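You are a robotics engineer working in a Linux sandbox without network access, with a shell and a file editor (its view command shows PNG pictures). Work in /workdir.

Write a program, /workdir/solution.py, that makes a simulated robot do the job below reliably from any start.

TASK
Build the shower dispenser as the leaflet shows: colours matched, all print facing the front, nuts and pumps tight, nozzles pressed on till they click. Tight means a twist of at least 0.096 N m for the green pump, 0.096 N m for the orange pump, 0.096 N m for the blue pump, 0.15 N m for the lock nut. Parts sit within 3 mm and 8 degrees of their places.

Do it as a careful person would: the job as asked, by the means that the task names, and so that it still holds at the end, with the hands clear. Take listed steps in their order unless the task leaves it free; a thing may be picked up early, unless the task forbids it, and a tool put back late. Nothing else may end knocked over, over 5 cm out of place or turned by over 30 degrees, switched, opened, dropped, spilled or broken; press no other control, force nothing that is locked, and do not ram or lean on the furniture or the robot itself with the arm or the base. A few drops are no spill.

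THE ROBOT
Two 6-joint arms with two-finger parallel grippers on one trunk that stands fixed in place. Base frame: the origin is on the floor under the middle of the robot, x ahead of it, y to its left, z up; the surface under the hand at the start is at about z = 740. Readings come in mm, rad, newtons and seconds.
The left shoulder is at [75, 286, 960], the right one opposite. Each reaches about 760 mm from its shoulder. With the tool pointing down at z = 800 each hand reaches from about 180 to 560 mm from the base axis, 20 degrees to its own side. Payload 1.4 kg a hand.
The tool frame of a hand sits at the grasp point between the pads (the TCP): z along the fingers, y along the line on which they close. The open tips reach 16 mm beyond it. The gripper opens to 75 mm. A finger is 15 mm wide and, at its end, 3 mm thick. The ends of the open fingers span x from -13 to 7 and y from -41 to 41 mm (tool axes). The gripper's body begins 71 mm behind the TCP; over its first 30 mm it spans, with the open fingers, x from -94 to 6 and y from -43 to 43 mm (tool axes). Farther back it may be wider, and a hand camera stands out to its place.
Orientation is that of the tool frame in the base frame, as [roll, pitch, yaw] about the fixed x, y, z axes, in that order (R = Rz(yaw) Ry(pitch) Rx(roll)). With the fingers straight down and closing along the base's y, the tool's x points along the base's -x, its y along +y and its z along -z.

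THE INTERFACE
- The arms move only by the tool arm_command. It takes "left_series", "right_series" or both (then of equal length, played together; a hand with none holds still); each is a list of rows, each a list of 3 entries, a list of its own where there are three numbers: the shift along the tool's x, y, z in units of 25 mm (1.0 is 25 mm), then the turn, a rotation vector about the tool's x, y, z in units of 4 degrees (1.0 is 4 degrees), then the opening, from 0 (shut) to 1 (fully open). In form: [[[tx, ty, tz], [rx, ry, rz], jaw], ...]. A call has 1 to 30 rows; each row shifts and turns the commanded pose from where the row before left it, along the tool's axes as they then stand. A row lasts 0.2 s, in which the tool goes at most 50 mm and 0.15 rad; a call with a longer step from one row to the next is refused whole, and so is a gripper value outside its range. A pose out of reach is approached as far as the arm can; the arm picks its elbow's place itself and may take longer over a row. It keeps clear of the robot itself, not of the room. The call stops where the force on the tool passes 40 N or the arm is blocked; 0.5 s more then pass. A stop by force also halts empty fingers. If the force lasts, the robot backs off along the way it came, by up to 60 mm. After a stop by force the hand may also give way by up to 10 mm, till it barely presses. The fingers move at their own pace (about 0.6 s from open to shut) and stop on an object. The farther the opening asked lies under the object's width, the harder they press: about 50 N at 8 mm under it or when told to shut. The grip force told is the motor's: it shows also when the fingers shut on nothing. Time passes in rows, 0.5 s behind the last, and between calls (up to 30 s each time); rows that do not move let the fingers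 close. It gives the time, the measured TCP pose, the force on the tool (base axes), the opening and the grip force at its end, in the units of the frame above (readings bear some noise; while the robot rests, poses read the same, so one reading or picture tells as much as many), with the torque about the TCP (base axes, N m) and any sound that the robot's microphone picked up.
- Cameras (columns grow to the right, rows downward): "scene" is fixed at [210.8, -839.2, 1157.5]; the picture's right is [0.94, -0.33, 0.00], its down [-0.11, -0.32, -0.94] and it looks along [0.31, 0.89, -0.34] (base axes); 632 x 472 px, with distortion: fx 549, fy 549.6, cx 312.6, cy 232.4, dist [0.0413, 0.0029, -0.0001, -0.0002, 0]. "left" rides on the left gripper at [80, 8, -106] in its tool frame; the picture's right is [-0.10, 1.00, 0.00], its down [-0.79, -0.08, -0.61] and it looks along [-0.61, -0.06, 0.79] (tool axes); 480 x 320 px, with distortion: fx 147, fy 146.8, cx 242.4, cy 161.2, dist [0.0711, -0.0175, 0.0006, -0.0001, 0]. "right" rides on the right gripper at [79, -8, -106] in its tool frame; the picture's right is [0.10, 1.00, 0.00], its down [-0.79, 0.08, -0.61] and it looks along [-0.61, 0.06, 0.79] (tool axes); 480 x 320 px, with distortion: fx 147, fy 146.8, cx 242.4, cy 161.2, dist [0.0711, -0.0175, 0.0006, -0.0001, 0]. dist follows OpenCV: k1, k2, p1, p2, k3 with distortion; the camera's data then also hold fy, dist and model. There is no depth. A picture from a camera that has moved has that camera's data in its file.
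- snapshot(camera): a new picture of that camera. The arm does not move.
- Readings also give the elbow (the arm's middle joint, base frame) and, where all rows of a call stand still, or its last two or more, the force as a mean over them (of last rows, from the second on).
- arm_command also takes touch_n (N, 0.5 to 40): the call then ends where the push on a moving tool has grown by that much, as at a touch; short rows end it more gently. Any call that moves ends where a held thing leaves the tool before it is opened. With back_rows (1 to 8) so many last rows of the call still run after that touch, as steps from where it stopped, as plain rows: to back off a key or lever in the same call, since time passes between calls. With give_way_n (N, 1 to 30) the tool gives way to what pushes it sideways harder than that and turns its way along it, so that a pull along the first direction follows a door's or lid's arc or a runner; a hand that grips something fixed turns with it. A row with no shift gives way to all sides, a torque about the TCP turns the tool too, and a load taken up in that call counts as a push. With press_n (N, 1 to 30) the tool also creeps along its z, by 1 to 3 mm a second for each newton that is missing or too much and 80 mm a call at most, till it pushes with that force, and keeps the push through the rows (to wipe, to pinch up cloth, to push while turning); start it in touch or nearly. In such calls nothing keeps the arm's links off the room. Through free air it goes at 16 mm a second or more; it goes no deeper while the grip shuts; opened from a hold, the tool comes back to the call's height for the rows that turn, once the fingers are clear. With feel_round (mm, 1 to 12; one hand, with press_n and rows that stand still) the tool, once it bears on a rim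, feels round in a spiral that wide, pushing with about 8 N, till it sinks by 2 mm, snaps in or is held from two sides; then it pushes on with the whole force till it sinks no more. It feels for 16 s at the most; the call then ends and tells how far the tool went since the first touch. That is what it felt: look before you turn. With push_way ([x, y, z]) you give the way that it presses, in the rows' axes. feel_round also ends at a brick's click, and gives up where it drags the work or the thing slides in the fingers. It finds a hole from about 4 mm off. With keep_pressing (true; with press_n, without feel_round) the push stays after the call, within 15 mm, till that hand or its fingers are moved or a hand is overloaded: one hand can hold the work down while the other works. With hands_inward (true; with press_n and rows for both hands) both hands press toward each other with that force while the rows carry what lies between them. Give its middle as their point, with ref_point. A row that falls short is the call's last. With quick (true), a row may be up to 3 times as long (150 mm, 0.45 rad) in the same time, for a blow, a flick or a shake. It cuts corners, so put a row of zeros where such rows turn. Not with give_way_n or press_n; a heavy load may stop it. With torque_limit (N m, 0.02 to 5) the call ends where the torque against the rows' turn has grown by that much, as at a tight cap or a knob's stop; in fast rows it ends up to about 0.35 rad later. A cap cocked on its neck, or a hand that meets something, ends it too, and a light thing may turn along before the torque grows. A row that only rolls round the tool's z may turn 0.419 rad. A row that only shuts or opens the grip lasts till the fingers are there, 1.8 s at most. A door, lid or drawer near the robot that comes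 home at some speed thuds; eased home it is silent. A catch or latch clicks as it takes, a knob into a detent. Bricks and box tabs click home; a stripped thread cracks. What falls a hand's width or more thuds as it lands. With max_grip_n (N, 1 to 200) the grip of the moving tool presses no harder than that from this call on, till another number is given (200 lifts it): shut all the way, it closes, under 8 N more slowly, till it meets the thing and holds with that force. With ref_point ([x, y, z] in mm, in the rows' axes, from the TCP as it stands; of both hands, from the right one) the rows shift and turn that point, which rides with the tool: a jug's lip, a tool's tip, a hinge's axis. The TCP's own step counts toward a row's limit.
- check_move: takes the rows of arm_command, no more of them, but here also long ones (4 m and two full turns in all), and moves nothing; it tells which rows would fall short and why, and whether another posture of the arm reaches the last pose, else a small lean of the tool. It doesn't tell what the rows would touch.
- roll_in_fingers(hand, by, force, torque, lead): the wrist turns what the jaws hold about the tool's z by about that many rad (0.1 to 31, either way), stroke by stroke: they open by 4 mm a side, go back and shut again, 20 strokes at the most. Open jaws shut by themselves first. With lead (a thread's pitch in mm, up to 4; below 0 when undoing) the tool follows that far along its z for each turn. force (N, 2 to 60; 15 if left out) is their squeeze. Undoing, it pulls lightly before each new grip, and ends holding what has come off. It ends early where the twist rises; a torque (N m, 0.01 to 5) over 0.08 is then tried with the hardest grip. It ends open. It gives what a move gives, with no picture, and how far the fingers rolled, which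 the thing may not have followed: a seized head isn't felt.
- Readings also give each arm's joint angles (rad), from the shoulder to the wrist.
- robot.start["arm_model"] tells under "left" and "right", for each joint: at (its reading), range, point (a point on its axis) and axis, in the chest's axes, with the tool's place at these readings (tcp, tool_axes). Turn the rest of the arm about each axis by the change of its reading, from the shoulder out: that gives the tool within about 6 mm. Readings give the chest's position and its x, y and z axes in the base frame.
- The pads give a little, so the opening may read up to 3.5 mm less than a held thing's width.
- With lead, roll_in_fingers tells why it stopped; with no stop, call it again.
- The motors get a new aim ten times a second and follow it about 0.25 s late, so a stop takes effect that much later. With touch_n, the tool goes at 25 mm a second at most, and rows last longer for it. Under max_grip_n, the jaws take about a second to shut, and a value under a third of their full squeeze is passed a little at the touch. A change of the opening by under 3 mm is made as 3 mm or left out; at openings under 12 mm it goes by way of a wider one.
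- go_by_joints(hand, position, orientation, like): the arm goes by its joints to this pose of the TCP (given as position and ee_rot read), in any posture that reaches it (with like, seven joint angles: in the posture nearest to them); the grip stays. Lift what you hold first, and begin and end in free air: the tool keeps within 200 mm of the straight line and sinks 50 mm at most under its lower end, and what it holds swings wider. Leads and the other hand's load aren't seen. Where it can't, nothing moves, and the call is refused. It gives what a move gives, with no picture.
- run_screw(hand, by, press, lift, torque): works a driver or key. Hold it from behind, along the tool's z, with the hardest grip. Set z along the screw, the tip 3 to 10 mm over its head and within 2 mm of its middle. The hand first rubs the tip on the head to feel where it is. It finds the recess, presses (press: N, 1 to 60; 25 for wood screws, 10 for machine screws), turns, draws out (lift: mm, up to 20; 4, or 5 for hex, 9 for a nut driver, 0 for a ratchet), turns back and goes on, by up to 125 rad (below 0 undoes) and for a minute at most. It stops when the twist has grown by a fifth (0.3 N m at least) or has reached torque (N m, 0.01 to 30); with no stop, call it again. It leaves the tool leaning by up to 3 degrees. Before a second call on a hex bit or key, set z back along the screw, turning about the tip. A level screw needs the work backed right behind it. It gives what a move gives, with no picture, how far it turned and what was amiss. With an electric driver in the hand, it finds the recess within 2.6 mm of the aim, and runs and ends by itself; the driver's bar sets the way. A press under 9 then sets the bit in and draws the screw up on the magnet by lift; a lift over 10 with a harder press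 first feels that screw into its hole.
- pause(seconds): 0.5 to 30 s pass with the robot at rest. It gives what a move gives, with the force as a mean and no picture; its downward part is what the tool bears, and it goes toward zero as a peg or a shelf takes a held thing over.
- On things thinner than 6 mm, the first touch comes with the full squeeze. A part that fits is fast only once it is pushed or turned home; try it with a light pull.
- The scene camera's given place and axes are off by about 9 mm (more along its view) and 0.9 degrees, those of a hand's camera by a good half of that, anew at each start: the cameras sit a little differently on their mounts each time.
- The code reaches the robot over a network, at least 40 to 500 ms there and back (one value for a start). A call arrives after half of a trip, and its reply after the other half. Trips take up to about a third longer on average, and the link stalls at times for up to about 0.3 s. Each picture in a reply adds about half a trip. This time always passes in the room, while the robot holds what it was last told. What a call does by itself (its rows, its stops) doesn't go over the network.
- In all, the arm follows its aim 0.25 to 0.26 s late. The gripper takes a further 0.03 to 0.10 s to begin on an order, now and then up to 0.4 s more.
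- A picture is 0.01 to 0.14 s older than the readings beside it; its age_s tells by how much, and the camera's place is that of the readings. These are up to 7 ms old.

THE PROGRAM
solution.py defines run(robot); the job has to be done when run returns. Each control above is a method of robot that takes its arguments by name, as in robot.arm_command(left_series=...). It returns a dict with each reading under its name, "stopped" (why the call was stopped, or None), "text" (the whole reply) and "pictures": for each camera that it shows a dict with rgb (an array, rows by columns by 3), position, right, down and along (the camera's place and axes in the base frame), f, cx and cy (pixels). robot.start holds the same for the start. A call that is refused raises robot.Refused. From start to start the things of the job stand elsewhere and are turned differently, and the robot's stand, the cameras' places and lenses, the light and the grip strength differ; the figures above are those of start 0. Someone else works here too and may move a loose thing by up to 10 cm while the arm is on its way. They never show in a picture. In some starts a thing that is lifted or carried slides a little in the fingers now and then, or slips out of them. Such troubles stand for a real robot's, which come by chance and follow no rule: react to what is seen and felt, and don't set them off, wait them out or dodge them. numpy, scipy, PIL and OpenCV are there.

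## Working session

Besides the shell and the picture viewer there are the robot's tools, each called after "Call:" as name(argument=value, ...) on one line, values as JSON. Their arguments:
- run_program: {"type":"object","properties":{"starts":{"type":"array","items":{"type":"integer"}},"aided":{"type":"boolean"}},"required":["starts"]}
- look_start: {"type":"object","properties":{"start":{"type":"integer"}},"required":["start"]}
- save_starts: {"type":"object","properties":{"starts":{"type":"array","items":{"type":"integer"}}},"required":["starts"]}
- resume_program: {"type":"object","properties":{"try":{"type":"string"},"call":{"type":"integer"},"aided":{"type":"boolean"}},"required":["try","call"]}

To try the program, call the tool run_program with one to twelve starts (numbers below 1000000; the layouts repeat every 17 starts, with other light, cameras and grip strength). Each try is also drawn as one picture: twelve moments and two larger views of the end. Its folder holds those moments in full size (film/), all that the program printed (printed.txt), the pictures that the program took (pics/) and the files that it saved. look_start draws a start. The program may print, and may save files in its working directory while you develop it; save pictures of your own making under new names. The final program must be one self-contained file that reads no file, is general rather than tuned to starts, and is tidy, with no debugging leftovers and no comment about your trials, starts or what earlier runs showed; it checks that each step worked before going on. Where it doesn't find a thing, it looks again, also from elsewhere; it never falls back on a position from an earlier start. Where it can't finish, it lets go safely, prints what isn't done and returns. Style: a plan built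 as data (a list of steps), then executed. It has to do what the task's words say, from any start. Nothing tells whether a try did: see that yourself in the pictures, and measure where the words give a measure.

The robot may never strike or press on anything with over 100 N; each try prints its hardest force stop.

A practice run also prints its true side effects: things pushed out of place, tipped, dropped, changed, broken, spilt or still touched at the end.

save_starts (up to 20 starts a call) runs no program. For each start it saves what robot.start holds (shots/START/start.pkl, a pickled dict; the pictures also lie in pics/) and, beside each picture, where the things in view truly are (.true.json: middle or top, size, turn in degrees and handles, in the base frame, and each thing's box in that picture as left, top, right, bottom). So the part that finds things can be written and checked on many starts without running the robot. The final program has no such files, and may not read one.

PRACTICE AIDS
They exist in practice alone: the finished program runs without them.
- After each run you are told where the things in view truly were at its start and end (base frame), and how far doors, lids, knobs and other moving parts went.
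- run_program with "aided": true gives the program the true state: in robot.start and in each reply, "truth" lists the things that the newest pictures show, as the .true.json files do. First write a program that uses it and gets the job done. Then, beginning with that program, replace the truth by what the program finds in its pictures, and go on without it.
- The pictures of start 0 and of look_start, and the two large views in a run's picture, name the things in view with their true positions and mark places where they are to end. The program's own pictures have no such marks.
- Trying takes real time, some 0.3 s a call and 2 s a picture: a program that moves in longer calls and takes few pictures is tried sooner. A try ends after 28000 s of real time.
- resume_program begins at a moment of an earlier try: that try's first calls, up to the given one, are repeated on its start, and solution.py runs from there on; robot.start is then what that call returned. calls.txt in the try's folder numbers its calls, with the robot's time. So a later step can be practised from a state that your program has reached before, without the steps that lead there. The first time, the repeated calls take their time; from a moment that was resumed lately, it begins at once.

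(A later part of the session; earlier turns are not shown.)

```bash
cd /workdir; cat src/g_map.py; cat tp.py ng.py
```

```text
# ---------------------------------------------------------------- the map

RESTING = np.array([8, 8, 0.2, 0.002, 0.002, 0.15])
LOOSE = np.array([8, 8, 6, 0.2, 0.2, 0.2])
SLIDE = np.array([0.2, 0.03, 0.45, 0.002, 0.01, 0.002])     # between the pads; z is up, y the closing line
SLID = np.array([1, 0.08, 1.1, 0.005, 0.025, 0.005])
SWING = np.array([1.5, 0.1, 1.5, 0.01, 0.3, 0.01])
MODEL_ERROR = np.diag(np.array([0.2, 0.2, 0.2, 0.002, 0.002, 0.002]) ** 2)
SHOWING = 1.8   # pixels by which a held thing must have moved for that to be believed
HALO = 0.3      # pixels by which all outlines of a thing may seem too wide or too narrow
Edges = namedtuple("Edges", "points ways weights contrasts ridges outward")


def copied(values):
    return {name: value.copy() if isinstance(value, np.ndarray) else value for name, value in values.items()}


def turnings(pose, point):
    """This pose, turned all round about the plumb line through one of its points."""
    return nudged(pose @ frame(point), np.outer(np.arange(0, 360, 3) * DEG, np.eye(6)[5])) @ frame(-point)


class Map:
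    """Where the things are and how the arms truly lie, estimated together in one Kalman filter."""

    def __init__(self, start):
        self.arms = [Arm(name, start, k * ARM_SPREAD.size) for k, name in enumerate(("left", "right"))]
        self.things = make_things(2 * ARM_SPREAD.size)
        self.random = np.random.default_rng(0)
        self.forget()

    def forget(self):
        """Starts afresh: no thing is known, and the arms have their usual errors."""
        self.spread = np.diag(np.r_[np.tile(ARM_SPREAD.ravel(), 2), np.ones(6 * len(self.things))] ** 2)
        for arm in self.arms:
            arm.errors = USUAL_ERRORS.copy()
        for thing in self.things.values():
            self.lose(thing)

    def known(self, *without):
        return [thing for thing in self.things.values() if thing.known and thing.base.known and thing not in without]

    def put(self, thing, pose, spread, parent=None):
        """Takes the thing to be at this pose, to within this spread in its parent's axes."""
        thing.parent, thing.known = parent, True
        thing.local = pose if parent is None else inverse(parent.pose) @ pose
        self.spread[thing.slot, :] = self.spread[:, thing.slot] = 0
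        self.loosen(thing, spread)

    def lose(self, thing):
        """Keeps a thing's last pose only as a hint for the search."""
        thing.local, thing.parent, thing.known = thing.pose, None, False
        thing.votes = np.zeros_like(thing.votes)

    def remember(self):
        nodes = [self, *self.arms, *self.things.values()]
        return [(node, copied(vars(node))) for node in nodes]

    @staticmethod
    def recall(memory):
        for node, values in memory:
            vars(node).update(copied(values))

    def in_sight(self, eye, points, but=None):
        """Which of the points no known thing hides from the eye, but for one."""
        rays, depth = unit(points - eye), np.inf
        for thing in (thing for thing in self.known() if thing.base is not but):
            depth = np.minimum(depth, thing.kind.cast(apply(inverse(thing.pose), eye), rays @ thing.pose[:3, :3])[0])
        return depth > norm(points - eye) - 2

    def loosen(self, thing, spread):
        """Adds to the doubt about a thing's pose; a held one slides between the pads and swings about them."""
        ways = np.eye(6) * spread
        if thing.parent in self.arms:
            up = unit(thing.parent.pose[2, :3] * [1, 0, 1])
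            ways = lever(thing.local[:3, 3] - PAD) @ np.kron(np.eye(2), np.c_[np.cross(Y, up), Y, up]) @ ways
        self.spread[np.ix_(thing.slot, thing.slot)] += ways @ ways.T

    def effects(self, node):
        """How each unknown shifts and turns a thing or a tool, about the room's origin."""
        matrix = np.zeros((6, len(self.spread)))
        if isinstance(node, Arm):
            matrix[:, node.slot] = node.effects(node.tool_at, node.q)
        elif node is not None:
            axes = np.eye(3) if node.parent is None else node.parent.pose[:3, :3]
            matrix = self.effects(node.parent)
            matrix[:, node.slot] = lever(-node.pose[:3, 3]) @ np.kron(np.eye(2), axes)
        return matrix

    def absorb(self, change):
        for arm in self.arms:
            arm.errors = arm.errors + change[arm.slot].reshape(ARM_SPREAD.shape)
        for thing in self.known():
            thing.local = nudged(thing.local, change[thing.slot])

    def enter(self, picture):
        """Forgets what held only for the posture of this arm's last picture."""
        arm = picture.arm
        keep, slot = np.exp(-norm(picture.q - arm.last_look) / 0.7), arm.slot.reshape(-1, 6)[WOBBLE]
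        arm.last_look = picture.q
        arm.errors[WOBBLE] *= keep
        self.spread[slot, :] *= keep
        self.spread[:, slot] *= keep
        self.spread[slot, slot] += (1 - keep ** 2) * ARM_SPREAD[WOBBLE] ** 2
        picture.place()

    # ------------------------------------------------------------ searching by paint

    def scores(self, thing, backdrops, poses):
        """How well the paints in the pictures agree with the thing at each pose, at most 1."""
        parts = [part for part in self.things.values()
                 if part is thing or (part.base is thing and not thing.known and part.kind.radius > 60)]
        agreement, seen = np.sum([backdrop.evidence(part.kind, poses @ inverse(thing.pose) @ part.pose)
                                  for part in parts for backdrop in backdrops], 0)
        scores = agreement / (seen + 0.2 * np.sqrt(len(backdrops)))
        return scores - (thing.kind.faces_us & (poses[:, 0, 1] < 0.5))

    def best_pose(self, thing, backdrops, poses, jitter, scales=(0.5, 0.3, 0.17, 0.1)):
        """The pose that agrees best with the pictures, starting from these; and its score."""
        middle = frame(thing.kind.middle)
        for scale in (*scales, 0):
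            scores = self.scores(thing, backdrops, poses)
            order = np.argsort(-scores)[:12]
            best = poses[order[0]], scores[order[0]]
            steps = scale * self.random.standard_normal((25, len(order), 6)) @ jitter
            steps[0] = 0
            poses = (nudged(poses[order] @ middle, steps) @ inverse(middle)).reshape(-1, 4, 4)
        return best

    def search_resting(self, thing, backdrops, rest_, radius):
        """Looks for the thing in one of its ways of resting, within this radius of its last place."""
        mark, spots = thing.kind.marks[0], [np.zeros((0, 3))]
        centre = apply(rest_, mark.centre)
        for backdrop in backdrops:
            rays = backdrop.picture.rays(np.argwhere(backdrop.open_map(mark.paint)[::2, ::2] > 50)[:, ::-1] * 2.0)
            eye, rays = backdrop.picture.pose[:3, 3], rays[rays[:, 2] < -0.1]
            points = eye + rays * (centre[2] - eye[2]) / rays[:, 2:]
            on_table = (np.abs(points[:, :2] - [550, 0]) < [400, 680]).all(1)
            spots.append(points[on_table & (norm((points - thing.middle)[:, :2]) < radius + thing.kind.radius)])
        cells, votes = np.unique((np.vstack(spots) / 8).round() * 8 * [1, 1, 0], axis=0, return_counts=True)
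        if not len(cells):
            return None, 0
        count = int(np.clip(12 * len(cells), 400, 2500))
        chosen = cells[self.random.choice(len(cells), count, p=np.sqrt(votes) / np.sqrt(votes).sum())]
        poses = frame(chosen, about(Z, self.random.uniform(0, 2 * np.pi, count))) @ frame(-centre * [1, 1, 0]) @ rest_
        jitter = np.diag([8 + thing.kind.radius / 5, 8 + thing.kind.radius / 5, 0, 0, 0, 0.6])
        pose, _ = self.best_pose(thing, backdrops, poses, jitter)
        return self.best_pose(thing, backdrops, turnings(pose, mark.centre), jitter / 4)

    def seems_turned(self, picture, thing):
        """Whether the paints agree clearly better with the thing when it is turned on its spot."""
        scores = self.scores(thing, [Backdrop(picture, self.known(thing))], turnings(thing.pose, thing.kind.marks[0].centre))
        return scores.max() > scores[0] + 0.1

    def search_anyhow(self, thing, backdrops, radius):
        """Looks for the thing in any pose, where several pictures show its paint with nothing to explain it."""
        mark, span = thing.kind.marks[0], np.arange(-radius, radius, 5)
        points = np.float32(grid(thing.middle[0] + span, thing.middle[1] + span, TABLE + np.arange(3, 190, 5)))
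        votes = sum(backdrop.paint_at(mark.paint, points, norm(points - backdrop.picture.pose[:3, 3]) + 6)
                    for backdrop in backdrops)
        points = points[votes > max(1.3, 0.7 * votes.max())]
        if not len(points):
            return None, 0
        spots = points[self.random.choice(len(points), 100)]
        spots[::2] = [points[norm(points - spot) < norm(np.ptp(mark.points, axis=0))].mean(0) for spot in spots[::2]]
        turns = Rotation.random(3000, random_state=self.random).as_matrix()
        poses = frame(spots.repeat(30, 0), turns) @ frame(-mark.centre)
        jitter = np.diag([8, 8, 8, 0.6, 0.6, 0.6])
        pose, _ = self.best_pose(thing, backdrops, poses, jitter, (0.7, 0.5, 0.4, 0.3, 0.2))
        turned = frame(apply(pose, mark.centre), turns) @ frame(-mark.centre)
        return self.best_pose(thing, backdrops, np.concatenate([[pose], turned]), jitter, (0.4, 0.3, 0.2, 0.12, 0.07))

    # ------------------------------------------------------------ measuring by edges

    def edge_points(self, picture, thing):
        """Points along those lines of the thing that show in the picture."""
        pose, eye = thing.pose, picture.pose[:3, 3]
        start, end, styles = thing.kind.lines(apply(inverse(pose), eye))
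        lengths = np.minimum(norm(picture.pixels(apply(pose, start)) - picture.pixels(apply(pose, end))), 300) / 2.5
        counts = np.maximum(lengths.round(), 1).astype(int)
        points, line = subdivide(start, end, counts)
        ways, styles, weights = unit(end - start)[line], styles[line], np.minimum(lengths / counts, 1)[line]
        pixels, normals, _ = self.edge_geometry(picture, pose, points, ways)
        probes = pixels + normals * np.array([0, -0.7, 0.7, -2.5, 2.5])[:, None, None]
        depth, paint, hand = picture.cast(np.clip(probes, -50, picture.size + 50), self.known())
        keep = picture.shows(pixels) & (depth[0] > norm(apply(pose, points) - eye) - 0.8)
        keep &= (hand[1:3] == hand[3:]).all(0)
        keep &= (paint[1] != paint[2]) | (styles != Shape.EDGE) | (paint[1] == PAINTS.index("steel"))
        outward = np.sign(depth[2] - depth[1]) * (np.abs(depth[2] - depth[1]) > 8) * (styles == Shape.EDGE)
        values = points, ways, weights, CONTRASTS[paint[1], paint[2]], styles == Shape.RIDGE, outward
        return Edges(*[value[keep] for value in values])

    @staticmethod
    def edge_geometry(picture, pose, points, ways):
        """Pixels and normals of edge points, and how a step of the thing moves them along the normals."""
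        placed = apply(pose, points)
        pixels = picture.pixels(placed)
        slopes = (picture.pixels(placed + 0.01 * np.eye(3)[:, None]) - pixels) / 0.01
        normals = unit(np.einsum("kna,nk->na", slopes, ways @ pose[:3, :3].T))[:, ::-1] * [1, -1]
        pull = np.einsum("kna,na->nk", slopes, normals)
        return pixels, normals, np.c_[pull, np.cross(placed - pose[:3, 3], pull)]

    def fit(self, picture, thing, prior):
        """Moves the thing onto its edges in the picture; gives the fit's quality and its normal equations."""
        expected = thing.pose
        to_local = np.eye(4) if thing.parent is None else inverse(thing.parent.pose)
        edges = self.edge_points(picture, thing)
        if edges.weights.sum() < 6:
            return None
        slopes = self.edge_geometry(picture, expected, edges.points, edges.ways)[2]
        doubt = np.sqrt(((slopes @ prior) * slopes).sum(1).mean())
        if doubt > 2:
            at_middle = lever(thing.middle - expected[:3, 3])
            jitter = 1.3 * np.linalg.cholesky(at_middle @ prior @ at_middle.T + 1e-9 * np.eye(6)).T
            steps = self.random.standard_normal((int(min(40 * doubt ** 2, 1200)), 6)) @ jitter
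            poses = nudged(expected @ frame(thing.kind.middle), steps) @ frame(-thing.kind.middle)
            backdrop = Backdrop(picture, self.known(thing))
            thing.local = to_local @ self.best_pose(thing, [backdrop], poses, jitter)[0]
        prior = np.pad(prior, (0, 1)) + np.diag([0] * 6 + [HALO ** 2])
        for k, reach in enumerate([3, 3, 2, 2, 1.3, 1.3, 0.9, 0.9][0 if doubt > 2 else 3 if doubt > 0.9 else 5:]):
            if doubt > 0.9 and k % 2 == (doubt <= 2):
                edges = self.edge_points(picture, thing)
                if edges.weights.sum() < 6:
                    return None
            pixels, normals, slopes = self.edge_geometry(picture, thing.pose, edges.points, edges.ways)
            offsets, clarity = picture.edge_offsets(pixels, normals, edges.contrasts, edges.ridges, reach)
            slopes, step = np.c_[slopes, edges.outward], np.r_[step_between(expected, thing.pose), 0]
            offsets += slopes @ step
            trust = clarity * edges.weights / np.sqrt(1 + edges.weights.sum() / 60) / (0.55 * reach) ** 2
            for _ in range(4):
                weighted = slopes.T * trust / (1 + ((offsets - slopes @ step) / (0.8 * reach)) ** 2) ** 2
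                information, pull = weighted @ slopes, weighted @ offsets
                step = np.linalg.solve(np.eye(7) + prior @ information, prior @ pull)
            thing.local = to_local @ nudged(expected, step[:6])
        quality = (clarity * edges.weights) @ (np.abs(offsets - slopes @ step) < 0.8) / edges.weights.sum()
        shared = information[:6, 6] / (information[6, 6] + HALO ** -2)
        return quality, information[:6, :6] - np.outer(shared, information[6, :6]), pull[:6] - shared * pull[6]

    def measure(self, picture, thing, least=0.42):
        """Corrects the map by the thing's edges. Gives the fit's quality, or None if too little is in view."""
        if not len(thing.kind.edges) or not picture.shows(picture.pixels(thing.middle), -100):
            return None
        link = self.effects(thing)
        link[:, picture.arm.slot] -= picture.arm.effects(picture.arm.camera_at, picture.q)
        link = lever(thing.pose[:3, 3]) @ link
        prior, before = link @ self.spread @ link.T, thing.local
        result = self.fit(picture, thing, prior + MODEL_ERROR)
        thing.local = before
        if result is None:
            return None
        quality, information, pull = result
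        damping = np.linalg.inv(np.eye(6) + information @ (prior + MODEL_ERROR))
        surprise = (damping @ pull) @ (prior + MODEL_ERROR) @ (damping @ pull)
        if quality >= least and surprise < 40:
            gain = self.spread @ link.T @ damping
            self.spread -= gain @ information @ link @ self.spread
            self.spread = (self.spread + self.spread.T) / 2
            self.absorb(gain @ pull)
            picture.place()
            return quality
        return 0.0

    def take_in(self, picture, *wanted):
        """Measures the known things in a picture, these first; gives the quality of each one's fit."""
        self.enter(picture)
        others = sorted(self.known(*wanted), key=lambda thing: -len(thing.kind.marks) * thing.kind.radius)
        fits = {thing: self.measure(picture, thing, thing.kind.least if thing in wanted else 0.6) for thing in [*wanted, *others]}
        for thing in fits:
            if fits[thing] and (thing.parent is None or (thing.parent in self.arms and not thing.sure)):
                self.read_sign(picture, thing)
        return fits

    def take_in_held(self, picture, load, *wanted):
        """The same with a load among the wanted things, which may have slid or swung in the fingers."""
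        self.enter(picture)
        up, swivel, trials = unit(load.parent.pose[2, :3] * [1, 0, 1]), load.kind.swivel, []
        guesses = [(load.local, SLIDE + swivel / 6, 0), (load.gripped, 2 * SLIDE + swivel, 0.08)]   # with their doubts
        guesses += [(shifted(load.local, -drop * up), SLID + swivel / 2, 0.17) for drop in (-4.5, 4, 8, 12, 16)]
        guesses += [(load.local, SWING, 0.27)]
        memory, before = self.remember(), picture.pixels(apply(load.pose, load.kind.corners))
        for local, spread, doubt in guesses:
            doubt *= 0.45 / load.kind.least     # faint things fit wrong poses more easily
            if not trials or trials[0][0] < 0.9 - doubt:
                load.local = local
                self.loosen(load, spread)
                quality = self.measure(picture, load, least=0.1) or 0
                shows = norm(picture.pixels(apply(load.pose, load.kind.corners)) - before).mean() > SHOWING
                if shows or not doubt or local is load.gripped:
                    trials.append((quality - doubt, load.local if doubt else local, spread))
                self.recall(memory)
                picture.place()
        _, load.local, spread = max(trials, key=lambda trial: trial[0])
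        self.loosen(load, spread)
        return self.take_in(picture, *wanted)

    def read_sign(self, picture, thing):
        """Lets a picture vote on which way round a thing is, and turns the thing's frame to the best twin."""
        sign, eye = thing.kind.sign, picture.pose[:3, 3]
        if sign is None or norm(eye - thing.middle) > sign.reach:
            return
        for twin, pose in enumerate(thing.pose @ sign.twins):
            to_eye, colours = apply(inverse(pose), eye) - sign.inner.mean(0), []
            facing = unit(to_eye) @ sign.normal
            for probes, share in ((sign.inner, 0.5), (sign.outer, 0.25)) if facing > 0.35 else ():
                points = apply(pose, probes)
                pixels = picture.pixels(points)
                seen = picture.shows(pixels)
                seen[seen] = picture.cast(pixels[seen], self.known())[0] > norm(eye - points[seen]) - 2
                if seen.mean() >= share:
                    colours.append(sample(picture.raw, pixels[seen]).mean(0) * picture.gain / SHADES[1])
            if len(colours) == 2:
                weight = min(1, 0.6 * facing * sign.reach / norm(to_eye)) ** 2
                thing.votes[twin] = np.clip(thing.votes[twin] + weight * sign.test(*colours), -2, 2)
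        thing.turn_to(thing.votes.argmax() if thing.votes.max() > thing.votes[0] + 0.25 else 0)

    # ------------------------------------------------------------ finding

    def guesses(self, thing, backdrops, radius, usual, likely):
        """Poses that the paints suggest, each with its score, its spread and how far-fetched it is, if that is known."""
        found = [(pose, self.scores(thing, backdrops, pose[None])[0] + 0.15, (RESTING if thing.kind.rests_at(pose) else LOOSE) / 5, 0)
                 for pose in likely]
        usual |= len(thing.kind.rests) == 1
        for k, rest_ in enumerate(thing.kind.rests[:1 if usual else None]):
            guess = self.search_resting(thing, backdrops, rest_, radius)
            found.append((*guess, RESTING if len(backdrops) > 1 else RESTING * [3, 3, 1, 1, 1, 1], 0.03 * (k > 0)))
            if not usual and len(backdrops) > 1:
                found.append((*guess, LOOSE, None))
        if not usual and len(backdrops) > 1 and radius < 300:
            found.append((*self.search_anyhow(thing, backdrops, radius), LOOSE, None))
        return found

    def oddness(self, thing):
        """How far-fetched a pose is that is no way of resting: it needs another thing to lean on."""
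        if height_of(thing.pose, thing.kind.corners) < -4:
            return 1.0
        others = Space([other for other in self.known(thing) if other.parent not in self.arms])
        return 0.1 if others.room(shifted(thing.pose, 5 * Z)[None], kind_skin(thing.kind))[0] < 10 else 0.35

    def bears_out(self, thing, pictures):
        """Measures a thing in all pictures; gives the fits' mean quality, or zero if too many fail."""
        fits = []
        for picture in sorted(pictures, key=lambda picture: norm(picture.pose[:3, 3] - thing.middle)):
            self.enter(picture)
            fits.append(self.measure(picture, thing, thing.kind.least + 0.1))
        fits = np.array([fit for fit in fits if fit is not None] or [not len(thing.kind.edges)])
        return fits.mean() * (np.mean(fits > 0) >= 0.4)

    def find(self, thing, pictures, least=0.3, radius=np.inf, usual=False, likely=()):
        """Searches the pictures for a thing and checks it by its edges; says whether it is known now.

        With usual, only its usual way of resting is tried; likely poses are tried as well."""
        self.lose(thing)
        for picture in pictures:
            picture.place()
        backdrops, hint = [Backdrop(picture, self.known()) for picture in pictures], thing.pose
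        guesses, trials = self.guesses(thing, backdrops, radius, usual, likely), [(0, self.remember())]
        least = max(least, max(guess[1] for guess in guesses) - 0.2)
        for pose, score, spread, doubt in guesses:
            if score >= least:
                self.put(thing, pose, spread)
                if quality := self.bears_out(thing, pictures):
                    trials.append((quality + score - (self.oddness(thing) if doubt is None else doubt), self.remember()))
                self.recall(trials[0][1])
        self.recall(max(trials, key=lambda trial: trial[0])[1])
        if thing.known:
            thing.turn_like(hint)
            for picture in pictures:
                picture.place()
                self.read_sign(picture, thing)
        return thing.known

    def calibrate(self, pictures, landmarks):
        """Learns the arms' errors from large things; begins with another picture as long as the fits disagree."""
        trials = []
        for first in (2, 4, 0, 9, 11, 5):
            fits = defaultdict(list)
            self.forget()
            for picture in pictures[first:] + pictures[:first]:
                for thing, fit in self.take_in(picture).items():
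                    if fit is not None:
                        fits[thing].append(fit)
                for thing in landmarks:
                    if not thing.known:
                        self.find(thing, [picture], least=0.42, usual=True)
            for thing in fits:
                if np.mean(fits[thing]) < 0.3:
                    self.lose(thing)
            fits = np.array([0, *itertools.chain(*fits.values())])
            trials.append((fits.sum(), self.remember()))
            if np.mean(fits > 0) > 0.85:
                break
        self.recall(max(trials, key=lambda trial: trial[0])[1])
from dev import *
import glob,re
def tip_swing(M,picture,load):
    swings=np.arange(-25,25.1,.5)
    poses=load.parent.pose@frame(PAD)@spun(Y,swings)@frame(-PAD)@load.local
    across=5.5*np.outer([0,-1,1],load.local[1,:3])
    probes=(np.outer(np.arange(-11,12,2),Z)[:,None]+across).reshape(-1,3)
    pts=np.einsum('sij,pj->spi',poses[:,:3,:3],probes)+poses[:,None,:3,3]
    light=sample((picture.raw*picture.gain).min(-1),picture.pixels(pts)).reshape(len(swings),-1,3)
    ridge=np.clip((light[...,0]-light[...,1:].max(-1))/30,0,1)
    sc=ridge[:,6:].mean(1)-ridge[:,:6].mean(1)
    k=sc.argmax();far=np.abs(swings-swings[k])>6
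    return swings[k],sc[k],sc[far].max(),sc[50]
if __name__=='__main__':
  for run in sorted(glob.glob(f'runs/{sys.argv[1]}*')):
    state_=0;line=[]
    for l in open(run+'/log.txt'):
        m=re.match(r'\[(\d+)\|\d+\]\s+(.*)',l)
        if not m: continue
        if m[2].startswith('take') : state_=1 if 'pump' in m[2] else 0;cnt=0
        if m[2].startswith('grip [0') and state_==1: state_=2;line.append('|')
        if m[2].startswith('feel_in'): state_=0
        if m[2].startswith('look') and state_==2 and cnt<3:
            cnt+=1;R,P=load_look(run[5:],int(m[1]));t=R.held(P.arm)
            if not t: continue
            s=tip_swing(R.map,P,t);tr=re.search(r'pum:\S+ true\S+t(\d+)',l)
            line.append(f'{s[0]:.1f}({s[1]:.1f}/{s[2]:.1f})'.replace('0.','.')+(f't{tr[1]}e{tilt_of(t.pose)/DEG:.0f}' if tr and cnt==3 else ''))
    print(run[-4:],*line,flush=True)
from dev import *
def load_state(run,n):
    class Rb: start=pickle.load(open('/workdir/shots/0/start.pkl','rb'))
    R=Builder(Rb);restore(R,pickle.load(open(f'/workdir/runs/{run}/st/{n}.pkl','rb')));return R
def step_of(name): return [s for st in PLAN for s in st if s.part==name][0]
def why(R,name):
    s=step_of(name);t,h=R.parts_of(s);goals=h.pose@shifted(s.seats,s.entry*Z);sp=R.space(t);spots=parking(sp,t.kind,R.area,t.kind.parks)
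    C=Carrier(R.arms,sp,t,goals,spots,s.cost);print('parks',len(spots),'lifts',lift_for(sp,t.kind,t.pose),lift_for(sp,t.kind,goals[-1]))
    n=C.parks
    def rep():
        for nm,rows in(('take',C.costs[:1]),('ptake',C.costs[1:1+n]),('pset',C.costs[1+n:1+2*n]),('goal',C.costs[1+2*n:])):
            cols=np.flatnonzero(np.isfinite(rows).any(0));print(nm,len(cols),sorted({(C.holds[c][0].name[0],round(np.arccos(np.clip(-C.holds[c][1].pose[2,2],-1,1))/DEG)) for c in cols}))
    rep();r=C.first_carry();print(r and r[3:]);rep();return C
if __name__=='__main__':
    why(load_state('036_start1089',365),'green pump')
    why(load_state('036_start1102',406),'second nut')
```

```bash
cd /workdir; cat lg.py lk.py dev.py | head -120; grep -n "green pump" runs/036_start1089/log.txt | head -20
```

```text
import sys,re,glob
run=sorted(glob.glob(f'/workdir/runs/{sys.argv[1]}*'))[0];lo=int(sys.argv[2]);hi=int(sys.argv[3]);drop=sys.argv[4] if len(sys.argv)>4 else 'ease miss|== state|^ ?grip'
for l in open(run+'/log.txt'):
    m=re.match(r'\[(\d+)\|(\d+)\] (.*)',l)
    if not m: print(l.rstrip()[:200]);continue
    if not lo<=int(m[1])<=hi or re.search(drop,m[3]): continue
    if re.match(r"!! \w+ None \['stops so far",m[3]): continue
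    s=m[3].split(' bad')[0].replace('; the commanded pose is now the measured one','')
    if s.startswith(' look'):
        w=s.split();k=[i for i,x in enumerate(w) if x.startswith('true')]
        s=' '+w[1]+' '+' '.join(x for i,x in enumerate(w[2:],2) if x.startswith(('stand','true','err')) or i+1 in k or i==len(w)-1)
    if s.startswith('!!'): s=s.split(' [')[0] if 'None' not in s else s
    print(m[1],s[:170])
from dev import *
run=sys.argv[1];run=sorted(glob.glob(f'runs/{run}*'))[0][5:];ns=eval(sys.argv[2]);sc=float(sys.argv[3]) if len(sys.argv)>3 else 1;crop=eval(sys.argv[4]) if len(sys.argv)>4 else (80,0,400,240)
ims=[]
for n in ns:
    R,P=load_look(run,n);ims.append(overlay(R.map,P,sc=2,crop=crop,hand=False))
mont(ims,max(1,int(1400/(ims[0].shape[1]*sc))),sc,labels=ns)
# dev wrapper: logging, truth comparison, state for resuming
from devv import *
import traceback
def f1(x): return np.array2string(np.asarray(x,float),precision=1,separator=',').replace(' ','').replace('.,',',').replace('.]',']')
class Spy:
    def __init__(s,r): s.r=r;s.start=r.start;s.Refused=r.Refused;s.n=0;s.t=0;s.truth=None;s.last=None;s.log=open('log.txt','w',buffering=1);s.npic=0;s.peak=None
    def say(s,*a): print(f'[{s.n}|{s.t:.0f}]',*a,file=s.log)
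    def __getattr__(s,k):
        def f(**a):
            r=getattr(s.r,k)(**a);s.n+=1;s.t=r.get('t',s.t)
            if k=='snapshot': s.truth=r.get('truth');s.npic+=1
            else:
                s.peak=max((getattr(s,'peak',None) or r['left_wrist_force'],r['left_wrist_force'],r['right_wrist_force']),key=lambda f:f[2]);s.last=r
                odd=[l for l in r['text'].split('\n') if not l.startswith(('left','right','t:','chest','stops so far'))]
                if odd or r['stopped']: s.say('!!',k,r['stopped'],odd)
            return r
        return f
def short(t): return t.name[0]+t.name.split()[-1][:3] if ' ' in t.name else t.name
def pname(p): return None if p is None else p.name
def state(R):
    M=R.map
    return dict(n=R.robot.n,spread=M.spread.astype(np.float32),area=getattr(R,'area',None),arms=[{k:getattr(a,k) for k in('errors','aim','droop','jaw','last_look','tint','q','opening','mount','root','swing')} for a in M.arms],
      things={n:(t.local,pname(t.parent),t.known,t.votes) for n,t in M.things.items()},gripped={n:t.gripped for n,t in M.things.items()},extra={k:v for k,v in vars(R).items() if k in('done','clicked','astray')},busy=R.arms.index(R.busy))
def restore(R,S):
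    M=R.map;M.spread=S['spread'].astype(float);R.area=S['area'];nodes={**M.things,**{a.name:a for a in M.arms},None:None}
    for a,d in zip(M.arms,S['arms']): vars(a).update(d)
    for n,(l,p,k,pl) in S['things'].items(): t=M.things[n];t.local,t.parent,t.known,t.votes=l,nodes[p],k,(pl if np.shape(pl)==t.votes.shape else t.votes)
    for n,g in S.get('gripped',{}).items(): M.things[n].gripped=g
    vars(R).update(S.get('extra',{}));R.busy=R.arms[S.get('busy',0)]
def save(R,tag=''):
    os.makedirs('st',exist_ok=True);pickle.dump(state(R),open(f'st/{R.robot.n}.pkl','wb'));R.robot.say('== state',R.robot.n,tag)
def resumed(cls,robot,run,n,st):
    first=pickle.load(open(f'/workdir/shots/{st}/start.pkl','rb'));spy=Spy(robot);spy.start=first;spy.n=n
    R=cls(spy);restore(R,pickle.load(open(f'/workdir/runs/{run}/st/{n}.pkl','rb')));return R
def rel_truth(R,t):
    """estimate minus truth, relative to the stand (stand axes)"""
    T=truth_poses(R.robot.truth or[]);st=R.things['stand']
    if 'stand' not in T or t is st: return ''
    c=[x for x in R.robot.truth if x['name'].replace('lock ','')==('nut' if 'nut' in t.name else t.name)]
    if not c: return ''
    pts=apply(t.pose,t.kind.corners);mid=(pts.min(0)+pts.max(0))/2 if tilt_of(t.pose)>.5 else t.middle
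    x=min(c,key=lambda x:norm(x['centre']-mid));tr=apply(inverse(T['stand']),x['centre'])
    return f"true{f1(tr)}y{wrap(x['yaw']*DEG-yaw_of(T['stand']))/DEG:.0f}t{x['tilt']:.0f} err{f1(apply(inverse(st.pose),mid)-tr)}"
def traced(cls):
    class D(cls):
        def look(s,arm,*w):
            err=None
            try: r=super().look(arm,*w)
            except Trouble as e: err=e
            got=s.fits
            os.makedirs('lk',exist_ok=True);P=s.picture
            pickle.dump(s.robot.truth,open(f'lk/{s.robot.n}.tru','wb'));pickle.dump((state(s),P.arm.side,P.raw,P.focal,P.centre,P.dist),open(f'lk/{s.robot.n}.pkl','wb'))
            s.robot.say(' look',arm.name[0],*[f"{short(t)}:{-1 if got[t] is None else got[t]:.2f}".replace('0.','.')+(' '+rel_truth(s,t) if t is w[-1] or t.parent is arm else '') for t in w if got[t] is not None or t is w[-1]],'bad',*[short(t) for t,v in got.items() if v==0 and t not in w])
            if err: raise err
            return r
        def ease(s,arm,pose,*a,**k):
            super().ease(arm,pose,*a,**k);m=step_between(pose,arm.pose);s.robot.say(' ease miss',f1(m[:3]),f1(m[3:]/DEG),'lag',f1((arm.aim-arm.q)*1000))
        def grip(s,arm,*a,**k):
            super().grip(arm,*a,**k);s.robot.say(' grip',f1(a),'->',arm.opening,s.robot.last[arm.name+'_finger_force'])
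        def take(s,t,arm,g):
            T=t.pose@g.pose;s.robot.say('take',t.name,arm.name,f1(t.pose[:3,3]),'head',round(yaw_of(T@frame(rotation=DOWN))/DEG),'pitch',round(np.arccos(-T[2,2])/DEG),'w',g.width);return super().take(t,arm,g)
        def set_down(s,t,p):
            s.robot.say('set_down',t.name,f1(p[:3,3]),round(yaw_of(p)/DEG),round(tilt_of(p)/DEG));return super().set_down(t,p)
        def insert(s,t,*a,**k):
            s.robot.say('insert',t.name);return super().insert(t,*a,**k)
        def slot_in(s,t,*a,**k):
            s.robot.say('slot_in',t.name);return super().slot_in(t,*a,**k)
        def grope(s,t,h,poses,**k):
            super().grope(t,h,poses,**k);m=step_between(poses[-1],s.place_on(t,h));s.robot.say(' grope',len(poses),'at',f1(s.place_on(t,h)[:3,3]),'miss',f1(m[:3]),f1(m[3:]/DEG))
        def feel_in(s,t,h,seat,rim,aside):
            r=super().feel_in(t,h,seat,rim,aside);s.robot.say(' feel_in',r,f1(aside),f'{s.rise_over(t,h,seat)-rim:.1f}');return r
        def feel_on(s,t,h,seat,rim,aside,play):
            r=super().feel_on(t,h,seat,rim,aside,play);s.robot.say(' feel_on',r,f1(aside),f'{s.rise_over(t,h,seat)-rim:.1f}');return r
        def is_caught(s,t,h,play):
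            r=super().is_caught(t,h,play);s.robot.say(' caught',r);return r
        def grip_in_place(s,t):
            s.robot.say('grip_in_place');return super().grip_in_place(t)
        def rebase(s):
            if s.astray: s.robot.say(' rebase',*[round(a.distance_to(a.aim)) for a in s.arms])
            return super().rebase()
        def press(s,a):
            s.robot.peak=None;p=a.pose;n=s.robot.n;so=pressing(a,a.q)[1];r=super().press(a);m=step_between(p,a.pose);s.robot.say(' press',r,f'soft {so:.1f} calls',s.robot.n-n,f1(m[:3]),f1(m[3:]/DEG),f1(s.robot.peak));return r
        def let_go(s,arm,t,*a):
            super().let_go(arm,t,*a)
        def search(s,t,*a,**k):
            s.robot.say('search',t.name,f1(t.middle));save(s,'search');r=super().search(t,*a,**k);s.robot.say(' found',f1(t.middle),'tilt',round(tilt_of(t.pose)/DEG),'yaw',round(wrap(yaw_of(t.pose)-yaw_of(s.things['stand'].pose))/DEG),f1(t.votes),rel_truth(s,t));return r
        def inspect(s,t):
            s.robot.say('inspect',t.name,f1(t.votes));super().inspect(t);s.robot.say(' inspected',f1(t.votes))
        def slide_along(s,t,p):
            s.robot.say('slide',f1(p[0]*[1,1,1/DEG]),'->',f1(p[-1]*[1,1,1/DEG]));super().slide_along(t,p);T=truth_poses(s.robot.truth or[]).get('stand')
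            s.robot.say(' slid est',f1(t.pose[:2,3]),round(yaw_of(t.pose)/DEG),'true',*(() if T is None else (f1(T[:3,3]),round(yaw_of(T)/DEG))));save(s,'slid')
        def longest_hold(s,t,p):
            r=super().longest_hold(t,p);s.robot.say(' hold',r[0].name,r[2],'of',len(p),'to',f1(p[r[2]-1][:2,3]),round(yaw_of(p[r[2]-1])/DEG));return r
        def winding(s,*a):
            r=super().winding(*a);s.robot.say(' winding',r.arm.name,*r[1:]);return r
        def stroke(s,ax,th,w,b,arc):
            r=super().stroke(ax,th,w,b,arc);a=w.arm;m=apply(inverse(ax),apply(a.pose,PAD));s.robot.say(f' stroke {arc:.0f} twist {r:.3f} lag {STIFFNESS[5]*(a.q-a.aim)[5]:.2f} tq {a.wrench[5]:.2f} open {a.opening} pad',f1(m));return r
        def scrub(s,arm,pose,*a):
            super().scrub(arm,pose,*a);m=step_between(pose,arm.pose);s.robot.say(' scrub',a,'miss',f1(m[:3]),f1(m[3:]/DEG))
        def survey(s):
            super().survey();s.robot.say('unknown',[n for n,t in s.things.items() if not t.known]);save(s,'survey')
267:[285|678] STEP green pump
268:[285|678] take green pump right [509.7,-475.1,749.7] head -19 pitch 30 w 31.8
275:[295|699] insert green pump
287:[305|714] insert green pump
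296:[313|726] insert green pump
329:[345|820] TROUBLE green pump the green pump did not go in ['attempt', 'screw_on', 'bring', 'insert', 'insert']
331:[345|820] STEP green pump
335:[353|840] search green pump [345,-280.6,807]
344:[365|872] TROUBLE green pump no grasp takes the green pump to its place ['attempt', 'screw_on', 'bring', 'fetch', 'next_carry']
346:[365|872] STEP green pump
348:[368|882] search green pump [288.4,-280.9,755.9]
357:[380|916] TROUBLE green pump no grasp takes the green pump to its place ['attempt', 'screw_on', 'bring', 'fetch', 'next_carry']
463:[482|1139] STEP green pump
464:[482|1139] search green pump [288.7,-281,755.9]
473:[494|1176] TROUBLE green pump no grasp takes the green pump to its place ['attempt', 'screw_on', 'bring', 'fetch', 'next_carry']
475:[494|1176] STEP green pump
477:[497|1186] search green pump [288.9,-281,756.3]
486:[509|1222] TROUBLE green pump no grasp takes the green pump to its place ['attempt', 'screw_on', 'bring', 'fetch', 'next_carry']
488:[509|1222] STEP green pump
490:[512|1232] search green pump [288.8,-280.5,756]
```

```bash
cd /workdir; cat src/o_screw.py; cat src/a_base.py
```

```text
# ---------------------------------------------------------------- screwing and pressing

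Thread = namedtuple("Thread", "width height newtons twist turns")
Winding = namedtuple("Winding", "arm pitch heading arc")
STROKE_GAP, STROKE_PACE = 3.0, 22.0     # mm on each side, and degrees for each row
IDLE_TWIST = 0.08                       # N m that the wrist's own friction may show


def pressing(arm, q):
    """The push of one newton downward, leant a little to spare the wrist; and the mm that the arm gives to it."""
    tools, points, _ = chain(arm.root, q)
    pads = apply(tools, PAD)
    lean = unit(pads - points[..., 3, :]) * [1, 1, 0]
    force = lean / np.maximum(norm(lean) / 0.17, 1)[..., None] - Z
    wrench = np.concatenate([force, 0 * force], -1)
    bent = chain(arm.root, q + load_torques(arm.root, q, wrench, pads) / STIFFNESS)[0]
    return wrench, norm((bent - tools)[..., :3, 3])


def give_cost(arm, tools):
    """The cost of an arm's being too soft to press hard with its tool at these poses."""
    return 5 * np.maximum(pressing(arm, arm.joints_for(tools))[1] - 3.5, 0)


def grasps_round(axis, width, headings, pitch):
    return axis @ np.array([grasp.pose for grasp in pinches((0, 0, 0), width, headings, [pitch])])


class Fastener(Slider):
    """Turns nuts and pumps tight, stroke by stroke, and presses nozzles on."""

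    def winding(self, axis, width):
        """The arm, lean and first heading that allow the longest clockwise stroke about an axis."""
        space, headings, choices = self.space(), np.arange(0, -360, -7.5), []
        for arm, pitch in itertools.product(self.arms, (0, 10, 20, 30, 40)):
            tools = grasps_round(axis, width, headings, pitch)
            free = (arm.leeway(tools).min(1) > 0.07) & (arm.leeway(shifted(tools, HOVER * Z)).min(1) > 0.03)
            free[free] = space.arm_room(arm, arm.joints_for(tools[free]), hand_skin(arm.side, round(width + 2 * STROKE_GAP))) >= 1
            runs = np.array([np.argmin(np.r_[np.roll(free, -k), False]) for k in range(len(free))])
            choices.append(Winding(arm, pitch, headings[runs.argmax()], 7.5 * (runs.max() - 1)))
        best = max(choices, key=lambda choice: choice.arc - 1.5 * choice.pitch + 25 * (choice.arm is self.busy))
        if best.arc < 45:
            raise Trouble("no hand can turn there")
        return best

    def stroke(self, axis, thread, winding, back, arc):
        """Opens, turns back by so much, grips and turns on; the fingers slip before the thread takes harm.

        Gives the twist in N m at the stroke's end."""
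        arm, pitch, heading, _ = winding
        returning = np.linspace(back, 0, 2 + int(back / STROKE_PACE))
        turning = np.r_[np.linspace(0, arc - 10, 2 + int(arc / STROKE_PACE)), arc - 3, arc]
        aims, jaws = [arm.aim], []
        for turns, down, jaw in ((returning, 0, (thread.width + 2 * STROKE_GAP) / 75), (turning, 2, 0.0)):
            path = arm.joints_for(grasps_round(axis, thread.width, heading - turns, pitch))
            lead = self.lead(arm, path[1:], push(-down * Z)) + FRICTION * np.tanh(np.diff(path, axis=0) / 0.0005)
            aims += [aims[-1], *(path[1:] + lead)]
            jaws += [jaw] * len(path)
        arm.jaw = 0.0
        self.send(arm, aims[1:], jaws, quick=True, max_grip_n=thread.newtons)
        if abs(arm.opening - thread.width) > 3:
            raise Trouble("the fingers lost the thing that they were to turn")
        return (STIFFNESS[5] * (arm.q - arm.aim)[5] + arm.wrench[5]) / 2 - IDLE_TWIST

    def screw_down(self, thing, host, seat, thread):
        """Turns a part that sits on its thread until the twist shows twice that it is tight."""
        axis = seat @ frame(thread.height * Z)
        winding = self.winding(host.pose @ axis, thread.width)
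        arm = winding.arm
        first = grasps_round(axis, thread.width, [winding.heading], winding.pitch)[0]
        arm.jaw = (thread.width + 2 * TAKING_GAP) / 75
        self.travel(arm, arm.joints_for(shifted(host.pose @ first, HOVER * Z)))
        self.check_work(arm, thing)
        self.come_down(arm, host.pose @ first)
        self.grip(arm, 0, thread.newtons)
        if abs(arm.opening - thread.width) > 3:
            self.map.lose(thing)
            raise Trouble(f"the {thing.name} is not on its thread")
        arc, turned, firm, lower = 0, 0, 0, 0.0
        while firm < 2 and turned < 360 * (thread.turns + 2.5):
            back, arc = arc, 45 if firm else winding.arc
            twist = self.stroke(shifted(host.pose @ axis, -lower * Z), thread, winding, back, arc)
            lower = np.clip(lower + 0.5 * (arm.pose - host.pose @ first)[2, 3], -5, 6)
            if firm and twist < thread.twist:   # the fingers slip too early to tell
                thread = thread._replace(newtons=min(thread.newtons + 4, 200))
            turned, firm = turned + arc, firm + 1 if twist >= thread.twist else 0
        self.let_go(arm, thing, host.pose @ seat, SEATED, host)
        if firm < 2:
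            raise Trouble(f"the {thing.name} did not come tight")

    def press(self, arm):
        """Presses down, harder and harder as far as the arm's give allows, until it clicks; says whether it did."""
        path, self.clicked = arm.q[None], False
        with contextlib.suppress(Stopped):
            for newtons in (4, 9, 14, 20, 26, 32, 38):
                if not self.clicked and not self.astray and arm.distance_to(path[0]) < 10:
                    self.follow(arm, path, self.lead(arm, path, newtons * pressing(arm, path)[0]))
        self.astray = True
        with contextlib.suppress(Stopped):
            self.rebase()
        return self.clicked

    def grip_in_place(self, thing):
        """Grips a part where it sits, in the posture in which an arm is stiffest."""
        carry = Carrier(self.arms, self.space(thing), thing, thing.pose[None], np.zeros((0, 4, 4)), give_cost).first_carry()
        if not carry or not self.close_on(thing, carry.arm, carry.grasp):
            self.map.lose(thing)
            raise Trouble(f"the {thing.name} could not be gripped where it sits")
import contextlib
import functools
import itertools
from collections import defaultdict, namedtuple

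import cv2
import numpy as np
from scipy.spatial import ConvexHull
from scipy.spatial.transform import Rotation

cv2.setNumThreads(1)

TABLE = 740.0
DEG = np.pi / 180
X, Y, Z = np.eye(3)
COLOURS = ("green", "orange", "blue")
PAINTS = ("table", "steel", "white", "black", "wood") + COLOURS
SHADES = np.array([(1.13, 1, 0.72), (1.02, 1, 0.92), (1.02, 1, 0.92), (1, 1, 1), (1.45, 1, 0.52),
                   (0.5, 1, 0.5), (2.1, 1, 0.28), (0.55, 1, 1.6)])      # red, green and blue of each paint


class Trouble(Exception):
    """A step did not go as planned."""


class Stopped(Trouble):
    """The robot ended a move early."""


class Misfit(Trouble):
    """A held thing does not go in, so it may lie in the fingers otherwise than it seems."""


class NoGrasp(Trouble):
    """No chain of grasps takes a thing to where it is wanted."""


# ---------------------------------------------------------------- poses
# Poses are 4 x 4 matrices in mm; most helpers also take whole arrays of them.

def norm(vector):
    return np.linalg.norm(vector, axis=-1)


def unit(vector):
    return vector / (norm(vector)[..., None] + 1e-12)


def wrap(angle):
    return (angle + np.pi) % (2 * np.pi) - np.pi


def turn(vector):
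    """The rotation matrix of a rotation vector."""
    vector = np.asarray(vector, float)
    return Rotation.from_rotvec(vector.reshape(-1, 3)).as_matrix().reshape(vector.shape[:-1] + (3, 3))


def turn_of(matrix):
    """The rotation vector of a rotation matrix or a pose."""
    flat = np.array(matrix[..., :3, :3]).reshape(-1, 3, 3)
    return Rotation.from_matrix(flat).as_rotvec().reshape(matrix.shape[:-2] + (3,))


def about(axis, angle):
    return turn(np.asarray(angle, float)[..., None] * axis)


def frame(position=(0, 0, 0), rotation=np.eye(3)):
    pose = np.zeros(np.broadcast_shapes(np.shape(position)[:-1], rotation.shape[:-2]) + (4, 4))
    pose[..., :3, :3], pose[..., :3, 3], pose[..., 3, 3] = rotation, position, 1
    return pose


def spun(axis, degrees):
    return frame(rotation=about(axis, np.asarray(degrees) * DEG))


def inverse(pose):
    back = pose[..., :3, :3].swapaxes(-1, -2)
    return frame(-(back @ pose[..., :3, 3:])[..., 0], back)


def apply(pose, points):
    points = np.asarray(points, float)
    if points.ndim == 1:
        return pose[..., :3, :3] @ points + pose[..., :3, 3]
    return points @ pose[..., :3, :3].swapaxes(-1, -2) + pose[..., None, :3, 3]


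def nudged(pose, step):
    """The pose shifted by step[:3] and turned about its own origin by step[3:], in outer axes."""
    return frame(pose[..., :3, 3] + step[..., :3], turn(step[..., 3:]) @ pose[..., :3, :3])


def shifted(pose, shift):
    return frame(pose[..., :3, 3] + shift, pose[..., :3, :3])


def step_between(start, end):
    rotation = end[..., :3, :3] @ start[..., :3, :3].swapaxes(-1, -2)
    return np.concatenate([end[..., :3, 3] - start[..., :3, 3], turn_of(rotation)], -1)


def between(start, end, shares):
    return nudged(start, np.asarray(shares)[..., None] * step_between(start, end))


def yaw_of(pose):
    return np.arctan2(pose[..., 1, 0], pose[..., 0, 0])


def tilt_of(pose):
    return np.arccos(np.clip(pose[..., 2, 2], -1, 1))


def lever(offset):
    """Turns a small step about one point into the same step about a point at this offset."""
    matrix = np.eye(6)
    matrix[:3, 3:] = np.cross(np.eye(3), offset).T
    return matrix


def grid(*axes):
    return np.stack(np.meshgrid(*axes, indexing="ij"), -1).reshape(-1, len(axes))
```

```bash
cd /workdir; python3 lg.py 036_start1089 285 346 '== state' | cut -c1-200; python3 lk.py 036_start1089 "[292,295,297,299,301,305,307,309]" 0.55 "(120,40,360,320)"
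```

```text
285  r stand:.77 bnam:.98
285 STEP green pump
285 take green pump right [509.7,-475.1,749.7] head -19 pitch 30 w 31.8
287  r gpum:.82
289  ease miss [-5.3,-2.3,4.9] [-0.1,0.2,-0.6] lag [7.4,19.5,-8.5,-13,4.2,1.2]
290  ease miss [-4.4,-0.4,0.3] [-0,0.4,-0.3] lag [7.4,21.1,-16,-13.3,6.4,1.4]
291  grip [0] -> 30.9 51.7
293  r gpum:.67
295  r stand:.68 gpum:.76
295 insert green pump
296  ease miss [-1.1,-1.4,1.7] [-0.1,0.7,-0.5] lag [3.3,-5.4,16.4,-22.8,-1.6,6.6]
297  r stand:.68 gpum:.78
298  ease miss [-1.2,-1.5,-0] [-0.1,0.6,-0.4] lag [4.6,-5.6,15,-23.7,-1.6,8.9]
299  r stand:.74 gpum:.76
300  ease miss [-0.9,-1.5,1.2] [-0.2,0.3,0] lag [5.6,-5.2,20,-24,-1.9,4.6]
301  r stand:.71 gpum:.78
302  ease miss [-2.4,-0.4,0.3] [-0.2,0.6,-0.2] lag [3.6,-6.8,22.3,-26.6,-2.3,11.3]
303  r stand:.69 gpum:.78
304  ease miss [-3.9,-1.9,1.7] [-0.3,0.6,-0.1] lag [3.4,0.5,17.5,-30,-1.6,11.7]
305  r stand:.73 gpum:.80
305  feel_in True [0,0,0] -3.7
305 insert green pump
306  ease miss [23.9,13.2,39.4] [4.6e+00,-8.4e+00,-7.7e-03] lag [3.7,51.1,49.7,67.4,2.1,7.7]
307  r stand:.94 gpum:.74
307  rebase 0 51
310  ease miss [1.4,-0,2.3] [0.4,-0.3,-0.1] lag [3.4,3.6,2.5,1.9,-3.3,0.5]
311  r stand:.79 gpum:.00
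312  ease miss [-0.6,-0.9,-0.9] [-0.1,0.3,0] lag [4.1,1.4,0.6,-1.7,-3.9,-1.1]
313  r stand:.75 gpum:.00
313  feel_in True [0,0,0] -5.3
313 insert green pump
314  ease miss [-2.7,-0.7,-3.2] [-0.5,0.3,0.3] lag [-1.9,1.7,-8.5,3.2,1.2,-3.3]
315  r stand:.83 gpum:.46
316  ease miss [-0.2,0.2,-0.7] [0.1,0.1,-0] lag [-0.4,1.2,-6.4,5.1,-1.5,-0.8]
317  r stand:.80 gpum:.00
318  ease miss [3.5,1.2,10.2] [0.6,-0.7,-0.2] lag [3.2,13.7,17.5,-15.2,-3.6,1.1]
319  grope 25 at [0.2,4.6,36.1] miss [0.2,4.6,5.6] [0.8,0.1,-0.4]
320  grope 25 at [-0.3,4.5,36.2] miss [-0.3,4.5,5.7] [0.9,0.1,-0.2]
320  feel_in False [0,0,0] 4.2
322  ease miss [1,-0.2,-1.2] [-0,0.3,-0.2] lag [2.1,-5.9,-0.6,2.5,-2.2,0.9]
323  r stand:.81 gpum:.00
324  ease miss [2.8,2.3,9.9] [0.7,-1,-0.2] lag [-0,12.9,13,-6.9,-1.1,4.5]
325  grope 25 at [-0.7,4.6,36.3] miss [-0.7,4.6,5.8] [0.9,0.1,0.1]
326  grope 25 at [-1.7,3.7,36.3] miss [-1.7,3.7,5.8] [1,0.2,-0]
326  feel_in False [0,0,0] 4.3
328  ease miss [-0.8,0.3,-0.3] [-0,0.3,-0.1] lag [0.4,-4.8,-0.4,-1.8,-2.8,3.3]
329  r stand:.82 gpum:.00
330  ease miss [-1.5,-0.5,-0.8] [-0.2,0.3,0.3] lag [0.1,-4,-2.7,-4.7,-4,-2.4]
331  r stand:.82 gpum:.00
332  ease miss [0.5,1.2,0.9] [-0,-0,-0.1] lag [-2.4,-6.7,5,-7.1,-0.9,2.5]
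333  r stand:.81 gpum:.00
334  ease miss [2.7,0.7,9.8] [0.4,-1,-0.2] lag [-1.4,11.2,17.3,-18.7,3.2,3.5]
335  grope 25 at [-1.1,5.2,36.2] miss [-1.1,3.9,5.7] [1.1,0.2,0.1]
336  grope 25 at [-0.1,5.4,36.1] miss [-0.1,4.1,5.6] [1,0.2,-0]
336  feel_in False [0,1.3,0] 4.1
338  ease miss [1.9,-0.8,1.7] [0.2,-0.2,-0.1] lag [3.9,-5.4,7.6,-7,-4.2,-0.6]
339  r stand:.81 gpum:.00
340  ease miss [0.3,-1.5,0.5] [0,-0.2,-0.2] lag [4.9,-0.2,-0.2,-1.8,-2,-0.7]
341  r stand:.81 gpum:.00
342  ease miss [4.2,2,9.6] [0.7,-1.4,0] lag [3.9,14,13.7,-3.3,-0.8,-1.8]
343  grope 25 at [-1,4,36.2] miss [-1,5.3,5.7] [1,0.1,0]
344  grope 25 at [-1.3,3.1,36.3] miss [-1.3,4.4,5.8] [1.0e+00,3.0e-01,-1.8e-04]
344  feel_in False [-0,-1.3,-0] 4.3
345 TROUBLE green pump the green pump did not go in ['attempt', 'screw_on', 'bring', 'insert', 'insert']
345 STEP green pump
345  rebase 0 8Traceback (most recent call last):
  File "/workdir/lk.py", line 5, in <module>
    R,P=load_look(run,n);ims.append(overlay(R.map,P,sc=2,crop=crop,hand=False))
        ~~~~~~~~~^^^^^^^
  File "/workdir/dev.py", line 126, in load_look
    S,side,raw,f,c,d=pickle.load(open(f'/workdir/runs/{run}/lk/{n}.pkl','rb'))
                                 ~~~~^^^^^^^^^^^^^^^^^^^^^^^^^^^^^^^^^^^^^^^^
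FileNotFoundError: [Errno 2] No such file or directory: '/workdir/runs/036_start1089/lk/292.pkl'
```

```bash
cd /workdir; python3 lk.py 036_start1089 "[293,295,301,303,305,307,311,313]" 0.7 "(120,40,360,320)"
```

```text
(no output)
```

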